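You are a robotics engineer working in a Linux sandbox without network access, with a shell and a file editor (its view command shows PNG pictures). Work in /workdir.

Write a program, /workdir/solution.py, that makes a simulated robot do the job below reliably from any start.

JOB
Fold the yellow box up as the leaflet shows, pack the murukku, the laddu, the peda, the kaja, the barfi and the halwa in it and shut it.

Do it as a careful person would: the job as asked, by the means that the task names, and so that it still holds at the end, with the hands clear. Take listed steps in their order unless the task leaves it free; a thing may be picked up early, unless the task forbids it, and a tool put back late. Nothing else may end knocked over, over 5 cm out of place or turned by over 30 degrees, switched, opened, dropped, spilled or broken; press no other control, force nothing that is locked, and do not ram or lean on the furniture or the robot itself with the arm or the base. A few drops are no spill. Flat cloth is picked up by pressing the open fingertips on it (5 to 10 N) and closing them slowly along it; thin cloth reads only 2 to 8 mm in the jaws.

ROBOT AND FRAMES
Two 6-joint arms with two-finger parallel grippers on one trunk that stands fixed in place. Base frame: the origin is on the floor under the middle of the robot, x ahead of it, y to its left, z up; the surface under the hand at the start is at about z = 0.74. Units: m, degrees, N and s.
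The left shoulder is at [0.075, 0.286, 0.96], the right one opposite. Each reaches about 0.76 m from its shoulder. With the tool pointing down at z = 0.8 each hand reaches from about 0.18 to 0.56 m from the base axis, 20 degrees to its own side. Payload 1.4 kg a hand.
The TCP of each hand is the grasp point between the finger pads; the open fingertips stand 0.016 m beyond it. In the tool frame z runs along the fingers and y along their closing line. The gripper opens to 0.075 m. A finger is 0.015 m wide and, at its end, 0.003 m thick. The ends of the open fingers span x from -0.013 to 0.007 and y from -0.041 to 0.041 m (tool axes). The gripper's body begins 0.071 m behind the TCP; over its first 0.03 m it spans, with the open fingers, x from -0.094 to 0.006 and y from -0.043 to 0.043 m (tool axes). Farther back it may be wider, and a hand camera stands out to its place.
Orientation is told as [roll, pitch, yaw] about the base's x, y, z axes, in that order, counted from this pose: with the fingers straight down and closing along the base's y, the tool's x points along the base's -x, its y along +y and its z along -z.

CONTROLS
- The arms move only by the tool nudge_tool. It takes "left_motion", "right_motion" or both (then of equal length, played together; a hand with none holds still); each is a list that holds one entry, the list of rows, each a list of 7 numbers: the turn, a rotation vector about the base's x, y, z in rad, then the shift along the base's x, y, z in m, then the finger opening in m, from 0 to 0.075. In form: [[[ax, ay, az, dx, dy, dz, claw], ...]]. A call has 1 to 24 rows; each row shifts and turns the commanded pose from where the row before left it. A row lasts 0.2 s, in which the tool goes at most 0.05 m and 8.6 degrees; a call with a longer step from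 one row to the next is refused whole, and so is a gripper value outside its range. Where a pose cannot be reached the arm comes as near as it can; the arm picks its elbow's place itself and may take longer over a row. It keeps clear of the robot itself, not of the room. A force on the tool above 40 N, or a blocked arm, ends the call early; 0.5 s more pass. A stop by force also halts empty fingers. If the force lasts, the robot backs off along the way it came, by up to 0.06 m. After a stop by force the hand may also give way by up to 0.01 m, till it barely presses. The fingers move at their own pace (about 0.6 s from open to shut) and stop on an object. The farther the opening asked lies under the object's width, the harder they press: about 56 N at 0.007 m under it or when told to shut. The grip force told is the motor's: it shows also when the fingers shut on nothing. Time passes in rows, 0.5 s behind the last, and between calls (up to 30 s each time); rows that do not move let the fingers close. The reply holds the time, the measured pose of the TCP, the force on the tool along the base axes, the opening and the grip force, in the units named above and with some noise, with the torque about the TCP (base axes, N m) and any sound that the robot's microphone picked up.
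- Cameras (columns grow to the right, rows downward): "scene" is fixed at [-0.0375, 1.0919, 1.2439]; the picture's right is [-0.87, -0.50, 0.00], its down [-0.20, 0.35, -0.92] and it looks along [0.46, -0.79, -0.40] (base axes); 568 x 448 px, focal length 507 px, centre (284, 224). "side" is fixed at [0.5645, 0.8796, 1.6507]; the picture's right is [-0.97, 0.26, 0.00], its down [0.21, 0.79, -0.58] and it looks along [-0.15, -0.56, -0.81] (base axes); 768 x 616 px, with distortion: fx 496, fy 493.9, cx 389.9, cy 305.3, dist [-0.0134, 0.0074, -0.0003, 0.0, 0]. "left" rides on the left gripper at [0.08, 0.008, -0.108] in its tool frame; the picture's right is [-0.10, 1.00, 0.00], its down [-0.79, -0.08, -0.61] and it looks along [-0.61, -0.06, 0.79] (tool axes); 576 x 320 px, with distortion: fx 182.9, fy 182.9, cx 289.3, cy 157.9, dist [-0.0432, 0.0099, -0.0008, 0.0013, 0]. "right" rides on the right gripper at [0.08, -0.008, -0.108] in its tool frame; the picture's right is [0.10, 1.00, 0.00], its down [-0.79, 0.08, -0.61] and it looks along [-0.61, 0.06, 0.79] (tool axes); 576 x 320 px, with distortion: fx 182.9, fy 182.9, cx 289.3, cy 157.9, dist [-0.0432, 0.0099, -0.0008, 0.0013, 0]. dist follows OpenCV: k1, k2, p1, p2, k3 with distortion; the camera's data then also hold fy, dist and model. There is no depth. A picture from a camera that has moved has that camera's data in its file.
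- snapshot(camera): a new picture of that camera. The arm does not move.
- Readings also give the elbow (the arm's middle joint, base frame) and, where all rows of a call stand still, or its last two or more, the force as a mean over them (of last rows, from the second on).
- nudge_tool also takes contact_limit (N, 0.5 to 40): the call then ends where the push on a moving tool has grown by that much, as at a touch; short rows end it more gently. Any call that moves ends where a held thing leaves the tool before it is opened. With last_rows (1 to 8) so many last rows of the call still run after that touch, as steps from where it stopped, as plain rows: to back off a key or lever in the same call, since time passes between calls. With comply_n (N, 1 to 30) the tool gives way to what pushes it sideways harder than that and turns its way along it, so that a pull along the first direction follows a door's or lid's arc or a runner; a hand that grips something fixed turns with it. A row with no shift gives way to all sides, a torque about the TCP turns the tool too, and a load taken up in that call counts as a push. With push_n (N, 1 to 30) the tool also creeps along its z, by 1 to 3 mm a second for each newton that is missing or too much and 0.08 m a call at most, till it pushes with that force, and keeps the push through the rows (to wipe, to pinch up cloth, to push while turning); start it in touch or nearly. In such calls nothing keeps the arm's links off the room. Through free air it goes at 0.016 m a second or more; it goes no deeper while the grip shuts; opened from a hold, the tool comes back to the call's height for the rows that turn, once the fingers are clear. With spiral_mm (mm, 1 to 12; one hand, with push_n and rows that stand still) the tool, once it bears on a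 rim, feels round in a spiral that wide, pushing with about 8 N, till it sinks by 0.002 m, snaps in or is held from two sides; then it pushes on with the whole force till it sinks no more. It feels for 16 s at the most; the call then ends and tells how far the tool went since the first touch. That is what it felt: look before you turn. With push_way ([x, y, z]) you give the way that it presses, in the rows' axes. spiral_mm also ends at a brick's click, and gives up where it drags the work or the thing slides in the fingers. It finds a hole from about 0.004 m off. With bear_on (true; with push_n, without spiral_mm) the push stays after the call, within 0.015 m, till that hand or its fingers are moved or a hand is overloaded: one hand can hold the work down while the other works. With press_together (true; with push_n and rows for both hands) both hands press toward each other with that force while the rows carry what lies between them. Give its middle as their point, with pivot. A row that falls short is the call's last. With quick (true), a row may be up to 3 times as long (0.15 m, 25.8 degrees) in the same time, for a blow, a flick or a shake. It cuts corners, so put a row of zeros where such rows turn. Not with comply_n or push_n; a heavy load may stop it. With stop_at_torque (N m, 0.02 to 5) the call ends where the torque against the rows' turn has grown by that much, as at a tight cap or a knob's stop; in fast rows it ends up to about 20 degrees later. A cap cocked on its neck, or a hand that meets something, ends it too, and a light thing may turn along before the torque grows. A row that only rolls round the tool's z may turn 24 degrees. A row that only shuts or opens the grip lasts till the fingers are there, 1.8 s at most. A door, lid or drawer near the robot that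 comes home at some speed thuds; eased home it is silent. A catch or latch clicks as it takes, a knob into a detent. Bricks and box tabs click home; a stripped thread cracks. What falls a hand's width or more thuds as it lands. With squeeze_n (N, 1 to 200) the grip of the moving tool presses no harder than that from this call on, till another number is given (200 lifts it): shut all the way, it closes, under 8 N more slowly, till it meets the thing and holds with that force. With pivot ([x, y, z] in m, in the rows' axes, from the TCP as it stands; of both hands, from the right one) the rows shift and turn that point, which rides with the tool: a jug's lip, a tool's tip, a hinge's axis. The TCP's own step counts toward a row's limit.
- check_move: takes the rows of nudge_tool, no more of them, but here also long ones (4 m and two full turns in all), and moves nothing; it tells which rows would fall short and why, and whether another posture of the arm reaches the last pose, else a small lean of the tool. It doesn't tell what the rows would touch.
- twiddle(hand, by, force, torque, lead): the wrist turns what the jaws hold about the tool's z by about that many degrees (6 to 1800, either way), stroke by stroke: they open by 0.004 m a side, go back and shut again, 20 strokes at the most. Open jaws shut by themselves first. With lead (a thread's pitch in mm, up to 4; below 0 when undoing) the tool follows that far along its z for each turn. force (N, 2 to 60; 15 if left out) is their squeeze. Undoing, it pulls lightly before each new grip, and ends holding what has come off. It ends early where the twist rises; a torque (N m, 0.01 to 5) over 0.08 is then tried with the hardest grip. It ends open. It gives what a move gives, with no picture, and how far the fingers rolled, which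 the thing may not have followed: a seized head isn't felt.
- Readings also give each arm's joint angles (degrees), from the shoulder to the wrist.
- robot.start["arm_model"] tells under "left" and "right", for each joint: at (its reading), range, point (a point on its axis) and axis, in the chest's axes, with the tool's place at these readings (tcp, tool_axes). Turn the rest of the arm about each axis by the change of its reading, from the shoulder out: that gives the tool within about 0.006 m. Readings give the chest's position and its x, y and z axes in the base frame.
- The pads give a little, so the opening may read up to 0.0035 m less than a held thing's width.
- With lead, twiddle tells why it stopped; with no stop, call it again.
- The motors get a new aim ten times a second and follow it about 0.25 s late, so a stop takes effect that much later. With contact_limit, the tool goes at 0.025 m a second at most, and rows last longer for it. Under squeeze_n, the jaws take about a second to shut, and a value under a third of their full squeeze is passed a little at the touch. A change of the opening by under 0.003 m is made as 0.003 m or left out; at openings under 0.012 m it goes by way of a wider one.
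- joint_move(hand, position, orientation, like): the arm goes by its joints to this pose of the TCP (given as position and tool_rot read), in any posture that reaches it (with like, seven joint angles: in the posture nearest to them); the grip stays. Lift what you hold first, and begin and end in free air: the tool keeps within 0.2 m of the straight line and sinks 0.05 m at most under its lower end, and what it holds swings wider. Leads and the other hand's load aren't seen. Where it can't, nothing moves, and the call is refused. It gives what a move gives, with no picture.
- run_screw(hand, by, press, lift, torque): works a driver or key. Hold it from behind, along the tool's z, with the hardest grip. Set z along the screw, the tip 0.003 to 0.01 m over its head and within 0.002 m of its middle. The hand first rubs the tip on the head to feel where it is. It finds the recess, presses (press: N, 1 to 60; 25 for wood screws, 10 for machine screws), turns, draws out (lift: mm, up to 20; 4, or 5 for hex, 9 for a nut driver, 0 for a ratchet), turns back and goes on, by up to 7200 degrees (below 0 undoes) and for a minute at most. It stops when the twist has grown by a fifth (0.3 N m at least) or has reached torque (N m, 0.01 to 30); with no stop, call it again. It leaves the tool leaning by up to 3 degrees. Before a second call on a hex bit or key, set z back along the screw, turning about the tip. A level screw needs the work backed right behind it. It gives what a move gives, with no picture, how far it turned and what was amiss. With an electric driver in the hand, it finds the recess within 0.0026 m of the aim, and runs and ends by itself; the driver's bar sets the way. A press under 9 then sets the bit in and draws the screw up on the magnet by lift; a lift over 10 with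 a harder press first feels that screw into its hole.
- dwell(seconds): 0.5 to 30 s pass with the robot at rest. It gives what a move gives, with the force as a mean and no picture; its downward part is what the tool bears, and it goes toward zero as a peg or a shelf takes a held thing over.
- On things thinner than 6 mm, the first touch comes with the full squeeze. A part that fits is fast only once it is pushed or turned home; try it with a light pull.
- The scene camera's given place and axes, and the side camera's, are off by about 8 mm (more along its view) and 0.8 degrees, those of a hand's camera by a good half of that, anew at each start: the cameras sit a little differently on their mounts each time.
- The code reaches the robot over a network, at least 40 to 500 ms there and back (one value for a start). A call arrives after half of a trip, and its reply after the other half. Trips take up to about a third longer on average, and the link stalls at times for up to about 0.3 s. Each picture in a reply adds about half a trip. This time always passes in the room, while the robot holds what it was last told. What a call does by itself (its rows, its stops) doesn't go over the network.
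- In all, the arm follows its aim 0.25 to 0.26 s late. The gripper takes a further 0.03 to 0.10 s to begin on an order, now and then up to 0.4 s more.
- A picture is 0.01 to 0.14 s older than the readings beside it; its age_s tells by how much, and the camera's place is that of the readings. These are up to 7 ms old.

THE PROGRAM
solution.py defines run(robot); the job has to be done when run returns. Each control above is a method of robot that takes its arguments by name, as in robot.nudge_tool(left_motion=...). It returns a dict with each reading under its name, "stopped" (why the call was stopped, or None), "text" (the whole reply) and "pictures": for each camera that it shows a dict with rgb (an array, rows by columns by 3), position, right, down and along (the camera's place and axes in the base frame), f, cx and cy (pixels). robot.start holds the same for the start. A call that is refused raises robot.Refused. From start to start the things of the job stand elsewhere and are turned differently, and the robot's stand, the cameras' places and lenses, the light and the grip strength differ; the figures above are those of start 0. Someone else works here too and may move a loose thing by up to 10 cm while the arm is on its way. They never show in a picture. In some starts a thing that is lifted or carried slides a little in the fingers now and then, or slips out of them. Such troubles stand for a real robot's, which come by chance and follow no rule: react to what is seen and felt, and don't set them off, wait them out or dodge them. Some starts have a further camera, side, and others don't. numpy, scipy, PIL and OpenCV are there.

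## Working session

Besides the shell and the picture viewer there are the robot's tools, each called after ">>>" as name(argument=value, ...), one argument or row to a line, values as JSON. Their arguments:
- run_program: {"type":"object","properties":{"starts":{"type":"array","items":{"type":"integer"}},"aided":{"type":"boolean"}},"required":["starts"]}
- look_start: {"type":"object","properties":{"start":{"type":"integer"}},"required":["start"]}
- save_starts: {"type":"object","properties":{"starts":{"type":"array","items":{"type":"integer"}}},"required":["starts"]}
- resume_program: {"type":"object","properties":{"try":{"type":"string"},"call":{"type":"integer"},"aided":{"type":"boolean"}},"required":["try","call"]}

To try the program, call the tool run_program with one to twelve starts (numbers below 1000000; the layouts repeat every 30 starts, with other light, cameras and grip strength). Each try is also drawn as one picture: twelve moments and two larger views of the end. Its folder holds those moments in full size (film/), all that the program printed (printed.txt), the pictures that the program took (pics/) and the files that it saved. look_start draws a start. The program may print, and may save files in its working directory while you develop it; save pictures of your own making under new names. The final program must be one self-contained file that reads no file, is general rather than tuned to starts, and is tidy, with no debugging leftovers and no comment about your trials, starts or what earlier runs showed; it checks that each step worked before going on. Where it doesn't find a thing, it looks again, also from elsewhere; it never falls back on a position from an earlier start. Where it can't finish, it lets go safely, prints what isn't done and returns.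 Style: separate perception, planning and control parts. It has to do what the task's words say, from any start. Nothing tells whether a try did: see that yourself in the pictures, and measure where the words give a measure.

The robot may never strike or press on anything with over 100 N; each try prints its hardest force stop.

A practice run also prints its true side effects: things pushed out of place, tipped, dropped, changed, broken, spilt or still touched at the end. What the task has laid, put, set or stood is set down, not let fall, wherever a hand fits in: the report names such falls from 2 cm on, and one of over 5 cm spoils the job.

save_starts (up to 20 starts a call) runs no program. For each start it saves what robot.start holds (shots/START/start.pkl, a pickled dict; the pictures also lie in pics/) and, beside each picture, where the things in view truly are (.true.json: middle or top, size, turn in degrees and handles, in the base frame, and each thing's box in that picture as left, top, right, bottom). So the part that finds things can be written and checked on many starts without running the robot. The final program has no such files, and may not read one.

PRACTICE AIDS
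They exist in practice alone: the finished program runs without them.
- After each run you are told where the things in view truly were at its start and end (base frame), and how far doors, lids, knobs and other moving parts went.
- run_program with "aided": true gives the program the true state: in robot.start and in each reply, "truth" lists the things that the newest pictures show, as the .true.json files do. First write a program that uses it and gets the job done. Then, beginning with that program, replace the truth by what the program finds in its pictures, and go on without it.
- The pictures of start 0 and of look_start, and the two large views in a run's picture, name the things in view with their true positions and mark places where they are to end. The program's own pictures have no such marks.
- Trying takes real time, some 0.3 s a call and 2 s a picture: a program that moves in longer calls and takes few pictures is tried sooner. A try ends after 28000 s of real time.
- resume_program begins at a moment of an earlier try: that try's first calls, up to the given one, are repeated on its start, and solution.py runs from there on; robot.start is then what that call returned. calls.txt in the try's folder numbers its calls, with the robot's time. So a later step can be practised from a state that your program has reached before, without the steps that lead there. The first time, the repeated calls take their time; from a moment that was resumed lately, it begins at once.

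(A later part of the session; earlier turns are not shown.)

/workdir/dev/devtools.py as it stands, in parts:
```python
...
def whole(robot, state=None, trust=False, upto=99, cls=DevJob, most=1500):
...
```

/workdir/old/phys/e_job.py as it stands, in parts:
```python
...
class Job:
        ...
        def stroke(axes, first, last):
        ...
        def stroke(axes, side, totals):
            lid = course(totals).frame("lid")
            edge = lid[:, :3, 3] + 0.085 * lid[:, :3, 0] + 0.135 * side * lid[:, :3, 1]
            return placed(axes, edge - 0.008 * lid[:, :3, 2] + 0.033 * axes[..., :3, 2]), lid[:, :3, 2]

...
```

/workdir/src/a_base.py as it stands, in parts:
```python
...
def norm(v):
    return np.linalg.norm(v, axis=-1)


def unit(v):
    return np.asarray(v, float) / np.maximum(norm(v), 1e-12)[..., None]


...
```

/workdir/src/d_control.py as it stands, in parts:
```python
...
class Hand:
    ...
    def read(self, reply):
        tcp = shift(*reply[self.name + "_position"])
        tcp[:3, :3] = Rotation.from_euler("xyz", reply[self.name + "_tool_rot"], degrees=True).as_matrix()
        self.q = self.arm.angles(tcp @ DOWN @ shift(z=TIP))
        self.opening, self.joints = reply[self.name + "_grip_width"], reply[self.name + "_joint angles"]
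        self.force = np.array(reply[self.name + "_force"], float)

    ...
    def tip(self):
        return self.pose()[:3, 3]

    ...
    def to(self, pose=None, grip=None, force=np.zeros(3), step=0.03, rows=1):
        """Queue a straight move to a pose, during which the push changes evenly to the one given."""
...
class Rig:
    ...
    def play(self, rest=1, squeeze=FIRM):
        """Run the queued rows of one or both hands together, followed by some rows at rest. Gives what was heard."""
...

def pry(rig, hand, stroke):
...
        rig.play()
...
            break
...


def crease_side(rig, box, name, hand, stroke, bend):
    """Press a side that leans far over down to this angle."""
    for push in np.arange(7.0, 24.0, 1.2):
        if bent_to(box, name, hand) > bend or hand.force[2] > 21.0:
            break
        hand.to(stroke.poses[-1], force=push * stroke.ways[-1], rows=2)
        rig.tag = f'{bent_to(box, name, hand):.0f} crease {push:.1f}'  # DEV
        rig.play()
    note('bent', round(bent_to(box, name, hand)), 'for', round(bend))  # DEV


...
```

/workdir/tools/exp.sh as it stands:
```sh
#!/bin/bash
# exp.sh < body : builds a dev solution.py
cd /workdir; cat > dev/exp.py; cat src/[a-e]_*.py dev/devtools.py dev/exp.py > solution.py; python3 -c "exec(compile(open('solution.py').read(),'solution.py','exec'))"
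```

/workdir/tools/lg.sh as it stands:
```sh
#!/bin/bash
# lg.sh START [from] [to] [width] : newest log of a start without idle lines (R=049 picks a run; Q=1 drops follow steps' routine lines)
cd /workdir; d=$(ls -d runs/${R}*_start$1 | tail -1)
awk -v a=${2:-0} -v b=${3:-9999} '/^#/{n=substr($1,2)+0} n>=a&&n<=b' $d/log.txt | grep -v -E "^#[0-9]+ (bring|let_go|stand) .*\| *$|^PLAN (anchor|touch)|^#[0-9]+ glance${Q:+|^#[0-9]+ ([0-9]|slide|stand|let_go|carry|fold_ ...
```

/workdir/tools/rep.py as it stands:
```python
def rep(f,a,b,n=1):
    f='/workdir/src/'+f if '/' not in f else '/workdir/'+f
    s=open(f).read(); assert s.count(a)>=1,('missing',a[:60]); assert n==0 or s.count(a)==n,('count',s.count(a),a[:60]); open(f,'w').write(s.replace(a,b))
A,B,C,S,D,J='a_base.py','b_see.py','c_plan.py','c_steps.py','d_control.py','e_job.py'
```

```bash
cd /workdir
python3 - <<'E'
exec(open('/workdir/tools/rep.py').read())
s=open('/workdir/src/'+D).read()
a=s.index('def pry(rig'); b=s.index('def crease_side(rig')
s=s[:a]+'''def pry(rig, hand, stroke):
    """Lift a flat flap by the friction on its edge, pushing as hard as the blank bears without sliding."""
    points, inward, push = stroke.poses[:, :3, 3], unit(stroke.forces[0]), norm(stroke.forces[0])
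    ahead = (hand.tip() - points[0]) @ inward
    for pull in np.arange(-4.0, 18.0, 1.5):
        hand.to(force=push * inward + pull * Z, rows=3)
        rig.tag = f'pry {pull:.1f} {push:.1f}'  # DEV
        rig.play()
        reached = norm(points - hand.tip()).argmin()
        before, ahead = ahead, (hand.tip() - points[reached]) @ inward
        if ahead > 0.025 or reached > 17:
            break
        push = min(push + np.interp(ahead - before, (0.0007, 0.003), (1.2, -1.5)), 20.0)
    return reached if ahead < 0.025 else 0


'''+s[b:]
open('/workdir/src/'+D,'w').write(s)
E
tools/exp.sh <<'E'
def run(robot):
    job=whole(robot,upto=2,most=250)
E
tools/lg.sh 9 66 370 125 | grep -E "crease|bent|LOOK|pinch|PLAN (fold|raise|move|slide|roll)|FAIL|STOP|#3[456]" | cut -c1-110
```

```text
#84 142 crease 7.0 r -30,-64,26 e -3,-4,3 F -1,-6,7
#85 142 crease 8.2 r -30,-64,26 e -3,-4,4 F -1,-6,8 | rfe=-15 rs=142 
#86 142 crease 9.4 r -30,-64,26 e -4,-4,3 F -1,-6,8 | rfe=-17 
#87 143 crease 10.6 r -30,-64,26 e -4,-4,3 F 0,-6,10 | rfe=-19 rs=144 
#88 144 crease 11.8 r -30,-64,26 e -4,-3,2 F 0,-6,10 | rfe=-23 rs=145 
#89 145 crease 13.0 r -30,-64,26 e -4,-3,1 F -1,-6,11 | rfe=-28 rs=146 
#90 147 crease 14.2 r -30,-64,26 e -4,-2,0 F -1,-8,12 | rfe=-29 rs=147 
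#91 148 crease 15.4 r -30,-64,26 e -4,-2,-1 F -1,-7,13 | rfe=-36 rs=149 
#92 149 crease 16.6 r -30,-64,26 e -4,2,-5 F 2,-8,10 | rbe=-64 rfe=-64 rs=157 
PLAN bent 158 for 156
#98 LOOK 364/378 368,140,4 e 0,1,1 rs=89(-1) rfe=-34(-1) rbe=-34(-1)
PLAN raise the left side l0:1.00 r90:0.96 gap 27
#140 143 crease 7.0 l -30,64,24 e -2,2,5 F -2,5,7 | lbe=-16 lfe=-16 
#141 143 crease 8.2 l -30,64,24 e -2,1,5 F -1,4,9 | lbe=-18 lfe=-18 ls=143 
#142 144 crease 9.4 l -30,64,24 e -3,1,4 F 0,5,9 | lbe=-21 lfe=-21 ls=144 
#143 145 crease 10.6 l -30,64,24 e -3,0,3 F 0,5,9 | lbe=-24 lfe=-24 ls=145 
#144 146 crease 11.8 l -30,64,24 e -3,0,3 F -1,6,10 | lbe=-27 lfe=-27 ls=146 
#145 146 crease 13.0 l -30,64,24 e -3,0,2 F -2,7,11 | lbe=-28 lfe=-28 ls=147 
#146 147 crease 14.2 l -30,64,24 e -3,-1,2 F 0,6,10 | lbe=-30 lfe=-30 
#147 148 crease 15.4 l -30,64,24 e -3,-1,1 F 0,7,10 | lbe=-36 lfe=-36 ls=149 
#148 149 crease 16.6 l -30,64,24 e -3,-3,-2 F -1,6,9 | lbe=-53 lfe=-53 ls=154 
#149 154 crease 17.8 l -30,64,24 e -3,-4,-5 F -1,8,8 | lbe=-69 lfe=-69 ls=158 
PLAN bent 159 for 156
#155 LOOK 363/423 370,139,3 e 0,1,0 ls=90(-1) lfe=-33(-0) lbe=-32(+1)
PLAN fold the right front ear r82:0.47 l199:1.00 gap 80
PLAN slide the box l3:0.98 r3:0.96 gap 41
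#166 LOOK 348/373 413,135,2 e 0,1,0 
PLAN fold the right front ear r64:0.38 l192:1.00 gap 31
#186 LOOK 377/424 413,136,2 e 0,1,0 rs=83(-1) rfe=86(-0)
PLAN fold the left front ear l34:0.85 r193:1.00 gap 40
#208 LOOK 333/398 431,117,-10 e 0,0,0 ls=88(-1) lfe=25(-2)
PLAN fold the left front ear l74:0.92 r249:0.98 gap 28
PLAN slide the box l2:0.98 r4:0.95 gap 25
#223 LOOK 331/358 399,138,-6 e -1,1,0 
PLAN fold the left front ear l23:0.93 r251:0.98 gap 51
#243 LOOK 355/406 400,138,-6 e 0,1,0 ls=80(-2) lfe=99(-1)
PLAN fold the right back ear r82:0.78 l199:1.00 gap 31
PLAN slide the box l2:0.98 r0:0.98 gap 28
#258 LOOK 343/382 362,133,-3 e -1,1,0 
PLAN fold the right back ear r82:0.61 l199:1.00 gap 31
#281 LOOK 380/414 361,134,-4 e 0,1,0 rs=72(-1) rbe=91(-2)
PLAN fold the left back ear l20:0.93 r251:0.98 gap 48
#301 LOOK 350/399 361,134,-4 e 0,0,0 ls=76(-1) lbe=82(+0)
PLAN fold the left back ear l5:0.98 r185:0.98 gap 34
#317 LOOK 354/401 361,134,-4 e 0,1,0 ls=76(-1) lbe=92(-1)
PLAN move the box l0:0.99 r1:0.99 gap 81
#328 LOOK 381/421 442,133,0 e 0,1,1 ls=90(-2) rs=91(-0)
#338 LOOK 416/471 451,136,1 e 1,0,0 fw=21(-0) ls=90(-2) rs=89(+0)
PLAN roll the front wall l24:0.95 r469:0.81 gap 25
#344 hold_down r 5,-45,6 e -5,-3,0 F -1,1,15
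#345 roll_front l -195,54,23 e 0,3,0 F -9,1,3 r 5,-45,6 e -5,-4,0 F 0,-3,16 | 443,137,0 
#346 10/215 t2.0 l -189,54,37 e 1,4,-2 F -4,1,1 | fw=27 iw=1 wt=1 
#347 19/215 t2.2 l -181,54,49 e 1,4,-2 F -5,0,0 | fw=32 iw=3 wt=3 
#348 28/215 t2.4 l -172,54,60 e 1,4,-2 F -3,1,0 | fw=38 iw=4 wt=5 
#349 38/215 t2.4 l -160,54,71 e 1,3,-2 F -5,1,1 | fw=44 iw=6 wt=7 
#350 46/215 t2.4 l -148,54,80 e 2,3,-1 F -5,2,1 | fw=52 iw=7 wt=8 
#351 54/215 t2.4 l -134,54,87 e 2,3,-1 F -4,2,2 | fw=60 rfe=87 
#352 63/215 t2.2 l -118,54,92 e 3,3,-1 F -3,1,1 | fw=70 rfe=88 
#353 74/215 t1.7 l -99,54,96 e 3,2,-1 F -3,2,1 | fw=80 rfe=89 
#354 90/215 t1.2 l -80,54,94 e -2,2,-2 F -4,0,1 | fw=89 iw=6 rfe=90 wt=7 
#355 116/215 t1.4 l -72,54,85 e -7,2,2 F -5,1,5 g22 | fw=91 iw=13 rfe=92 wt=21 
#356 136/215 t1.7 l -73,54,73 e -1,1,0 F 0,1,5 g43 | iw=14 rfe=97 rs=88 wt=48 
#357 157/215 t1.7 l -77,54,57 e 1,1,2 F 0,1,6 g59 | fw=90 rfe=90 wt=68 
#358 174/215 t2.0 l -72,54,46 e 0,1,0 F -3,0,4 g53 | iw=24 ls=91 rfe=91 rs=89 wt=80 
#359 199/215 t2.0 l -73,54,30 e 3,1,8 F -1,0,10 g42 | iw=27 lfe=97 ls=92 rfe=90 wt=89 
#360 214/215 t3.1 l -75,54,23 e 4,1,1 F 1,0,7 g32 | iw=45 lfe=93 rs=90 wt=96 
#361 pinch_home l -81,54,11 e 6,0,1 F 2,-1,2 g23 | fw=89 iw=65 lfe=90 wt=95 
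#362 pinch_home l -81,54,11 e 1,0,2 F 3,1,2 g14 | iw=102 ls=91 wt=71 
#363 pinch_home l -83,54,11 e 1,0,2 F -1,-2,2 g9 | 442,137,0 fw=90 iw=106 rs=89 wt=74 
#364 pinch_home l -83,54,11 e 0,0,2 F -7,2,2 g9 | iw=100 ls=92 wt=80 click, click
#365 roll_front l -83,54,81 e 3,0,-2 F 0,-1,-2 g60 r 5,-45,6 e -7,-2,-1 F -3,-2,14 | wt=79 
#366 let_go r 5,-45,66 e -1,2,1 F 0,0,-2 | 443,138,0 
#370 LOOK 392/426 449,138,0 e -4,1,0 lfe=102(+12) lbe=87(-5) rbe=86(-7) WRONG
```

>>> run_program(
  starts=[0,1],
  aided=true,
)

```text
start 0: the program ran to its end; ended at 364 s after 187 calls; force stops 0; side effects: none; picture: runs/059_start0/film.png
truly, at the start (base frame, m): yellow box middle [0.322, 0.145, 0.741], turned -96.0 degrees; murukku middle [0.346, -0.096, 0.753], turned -106.0 degrees; yellow box inside top [0.323, 0.144, 0.743], turned -96.0 degrees; laddu middle [0.344, -0.186, 0.761], turned -99.0 degrees; peda middle [0.432, -0.097, 0.753], turned -92.0 degrees; kaja middle [0.43, -0.187, 0.753], turned -85.0 degrees; barfi middle [0.518, -0.099, 0.753], turned -78.0 degrees; halwa middle [0.516, -0.189, 0.754], turned -71.0 degrees; yellow box right side middle [0.309, 0.023, 0.741], turned to 0.0 degrees (shut 90.0, open 0.0); pink tray middle [0.431, -0.142, 0.747], turned -91.0 degrees; yellow box right front ear middle [0.197, 0.035, 0.741], turned to -0.0 degrees (shut 90.0, open 0.0); yellow box front wall middle [0.21, 0.156, 0.741], turned to -0.0 degrees (shut 90.0, open 0.0); yellow box wall top middle [0.181, 0.159, 0.741], turned to -0.0 degrees (shut 90.0, open 0.0); yellow box inner wall middle [0.153, 0.162, 0.741], turned to -0.0 degrees (shut 90.0, open 0.0); yellow box right back ear middle [0.42, 0.012, 0.741], turned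 to 0.0 degrees (shut 90.0, open 0.0); dishcloth middle [0.356, -0.447, 0.759], its own corners [[0.314, -0.424, 0.741], [0.311, -0.503, 0.747], [0.453, -0.494, 0.742], [0.5, -0.372, 0.741]], 27% lying open
truly, at the end (base frame, m): yellow box middle [0.361, 0.146, 0.742], turned -96.0 degrees; murukku middle [0.346, -0.096, 0.753], turned -106.0 degrees; yellow box inside top [0.363, 0.145, 0.743], turned -96.0 degrees; laddu middle [0.344, -0.186, 0.761], turned -99.0 degrees; peda middle [0.432, -0.097, 0.753], turned -92.0 degrees; kaja middle [0.43, -0.187, 0.753], turned -85.0 degrees; barfi middle [0.518, -0.099, 0.753], turned -78.0 degrees; halwa middle [0.516, -0.189, 0.754], turned -71.0 degrees; dishcloth middle [0.356, -0.447, 0.759], its own corners [[0.314, -0.424, 0.741], [0.311, -0.503, 0.747], [0.453, -0.494, 0.742], [0.5, -0.372, 0.741]], 27% lying open; yellow box left front ear middle [0.263, 0.28, 0.742], turned to 0.0 degrees (shut 90.0, open 0.0); yellow box left side middle [0.375, 0.267, 0.742], turned to 0.0 degrees (shut 90.0, open 0.0); yellow box front wall middle [0.25, 0.158, 0.742], turned to 0.0 degrees (shut 90.0, open 0.0); yellow box wall top middle [0.221, 0.161, 0.742], turned to -0.0 degrees (shut 90.0, open 0.0); yellow box left back ear middle [0.486, 0.254, 0.742], turned to 0.0 degrees (shut 90.0, open 0.0); yellow box inner wall middle [0.193, 0.165, 0.742], turned to -0.0 degrees (shut 90.0, open 0.0); pink tray middle [0.431, -0.142, 0.747], turned -91.0 degrees
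truly, parts that move: yellow box right side turns from 90 (shut) to 0 (open) degrees: 0 at the start, 0 to 7.1 on the way, 0 at the end; yellow box right front ear turns from 90 (shut) to 0 (open) degrees: -0 at the start, -0 to -0 on the way, 0 at the end; yellow box front wall turns from 90 (shut) to 0 (open) degrees: -0 at the start, -0 to 0.1 on the way, 0 at the end; yellow box wall top turns from 90 (shut) to 0 (open) degrees: -0 at the start, -0 to -0 on the way, -0 at the end; yellow box inner wall turns from 90 (shut) to 0 (open) degrees: -0 at the start, -0 to -0 on the way, -0 at the end; yellow box right back ear turns from 90 (shut) to 0 (open) degrees: 0 at the start, 0 to 0 on the way, 0 at the end; yellow box left side turns from 90 (shut) to 0 (open) degrees: 0 at the start, 0 to 0 on the way, 0 at the end; yellow box left front ear turns from 90 (shut) to 0 (open) degrees: -0 at the start, -0 to -0 on the way, 0 at the end
Trying again: the move was stopped: stopped in row 4 (right hand): the arm was blocked (hand on something outside); the commanded pose is now the measured one
Trying again: the move was stopped: stopped in row 4 (right hand): the arm was blocked (hand on something outside); the commanded pose is now the measured one
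Trying again: the move was stopped: stopped in row 4 (right hand): the arm was blocked (hand on something outside); the commanded pose is now the measured one
Trying again: the move was stopped: stopped in row 4 (right hand): the arm was blocked (hand on something outside); the commanded pose is now the measured one
Trying again: the move was stopped: stopped in row 4 (right hand): the arm was blocked; the commanded pose is now the measured one
Trying again: the move was stopped: stopped in row 4 (right hand): the arm was blocked (hand on something outside); the commanded pose is now the measured one
Trying again: the move was stopped: stopped in row 4 (right hand): the arm was blocked (hand on something outside); the commanded pose is now the measured one
GAVE UP raise the right side it did not work, though tried again and again

start 1: the program ran to its end; ended at 287 s after 177 calls; force stops 0; side effects: none; picture: runs/059_start1/film.png
truly, at the start (base frame, m): yellow box middle [0.296, 0.237, 0.741], turned -68.0 degrees; murukku middle [0.344, 0.005, 0.753], turned -105.0 degrees; yellow box inside top [0.298, 0.238, 0.743], turned -68.0 degrees; laddu middle [0.344, -0.085, 0.761], turned -98.0 degrees; peda middle [0.43, 0.005, 0.753], turned -91.0 degrees; kaja middle [0.43, -0.085, 0.753], turned -84.0 degrees; barfi middle [0.516, 0.005, 0.753], turned -77.0 degrees; halwa middle [0.516, -0.085, 0.754], turned -70.0 degrees; yellow box right side middle [0.341, 0.123, 0.741], turned to 0.0 degrees (shut 90.0, open 0.0); yellow box right back ear middle [0.445, 0.165, 0.741], turned to 0.0 degrees (shut 90.0, open 0.0); yellow box back wall middle [0.401, 0.278, 0.741], turned to -0.0 degrees (shut 90.0, open 0.0); yellow box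 right front ear middle [0.237, 0.082, 0.741], turned to -0.0 degrees (shut 90.0, open 0.0); yellow box front wall middle [0.192, 0.196, 0.741], turned to -0.0 degrees (shut 90.0, open 0.0); yellow box wall top middle [0.165, 0.185, 0.741], turned to -0.0 degrees (shut 90.0, open 0.0); yellow box right lid wing middle [0.545, 0.215, 0.741], turned to 0.0 degrees (shut 90.0, open 0.0); dishcloth middle [0.356, -0.347, 0.759], its own corners [[0.314, -0.324, 0.741], [0.311, -0.403, 0.747], [0.453, -0.394, 0.742], [0.5, -0.272, 0.741]], 27% lying open
truly, at the end (base frame, m): yellow box middle [0.361, 0.251, 0.742], turned -86.0 degrees; murukku middle [0.344, 0.005, 0.753], turned -105.0 degrees; yellow box inside top [0.363, 0.251, 0.743], turned -86.0 degrees; laddu middle [0.344, -0.085, 0.761], turned -98.0 degrees; peda middle [0.43, 0.005, 0.753], turned -91.0 degrees; kaja middle [0.43, -0.085, 0.753], turned -84.0 degrees; barfi middle [0.516, 0.005, 0.753], turned -77.0 degrees; halwa middle [0.516, -0.085, 0.754], turned -70.0 degrees; dishcloth middle [0.356, -0.347, 0.759], its own corners [[0.314, -0.324, 0.741], [0.311, -0.403, 0.747], [0.453, -0.394, 0.742], [0.5, -0.272, 0.741]], 27% lying open; yellow box left front ear middle [0.24, 0.365, 0.742], turned to 0.0 degrees (shut 90.0, open 0.0); yellow box left side middle [0.353, 0.373, 0.742], turned to 0.0 degrees (shut 90.0, open 0.0); yellow box front wall middle [0.249, 0.243, 0.742], turned to 0.0 degrees (shut 90.0, open 0.0); yellow box wall top middle [0.22, 0.241, 0.742], turned to -0.0 degrees (shut 90.0, open 0.0); yellow box inner wall middle [0.192, 0.24, 0.742], turned to -0.0 degrees (shut 90.0, open 0.0); yellow box left back ear middle [0.464, 0.38, 0.742], turned to 0.0 degrees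 (shut 90.0, open 0.0); yellow box back wall middle [0.473, 0.258, 0.742], turned to -0.0 degrees (shut 90.0, open 0.0)
truly, parts that move: yellow box right side turns from 90 (shut) to 0 (open) degrees: 0 at the start, 0 to 2.8 on the way, 1.2 at the end; yellow box right back ear turns from 90 (shut) to 0 (open) degrees: 0 at the start, 0 to 0 on the way, 0 at the end; yellow box back wall turns from 90 (shut) to 0 (open) degrees: -0 at the start, -0 to -0 on the way, -0 at the end; yellow box right front ear turns from 90 (shut) to 0 (open) degrees: -0 at the start, -0 to -0 on the way, 0 at the end; yellow box front wall turns from 90 (shut) to 0 (open) degrees: -0 at the start, -0 to -0 on the way, 0 at the end; yellow box wall top turns from 90 (shut) to 0 (open) degrees: -0 at the start, -0 to -0 on the way, -0 at the end; yellow box right lid wing turns from 90 (shut) to 0 (open) degrees: 0 at the start, 0 to 0 on the way, 0 at the end; yellow box left side turns from 90 (shut) to 0 (open) degrees: 0 at the start, 0 to 0 on the way, 0 at the end
Trying again: the move was stopped: stopped in row 4 (right hand): the arm was blocked (hand on something outside); the commanded pose is now the measured one
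Trying again: the move was stopped: stopped in row 4 (right hand): the arm was blocked (hand on something outside); the commanded pose is now the measured one
Trying again: the move was stopped: stopped in row 4 (right hand): the arm was blocked (hand on something outside); the commanded pose is now the measured one
Trying again: the move was stopped: stopped in row 4 (right hand): the arm was blocked (hand on something outside); the commanded pose is now the measured one
Trying again: the move was stopped: stopped in row 4 (right hand): the arm was blocked (hand on something outside); the commanded pose is now the measured one
Trying again: the move was stopped: stopped in row 4 (right hand): the arm was blocked (hand on something outside); the commanded pose is now the measured one
Trying again: the move was stopped: stopped in row 4 (right hand): the arm was blocked (hand on something outside); the commanded pose is now the measured one
GAVE UP raise the right side it did not work, though tried again and again
```

```bash
cd /workdir; ls; wc -l src/*.py
```

```text
__pycache__
dev
old
pics
runs
shots
solution.py
src
start0
tools
view
   321 src/a_base.py
   335 src/b_see.py
   215 src/c_plan.py
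   375 src/c_steps.py
   477 src/d_control.py
   310 src/e_job.py
  2033 total
```

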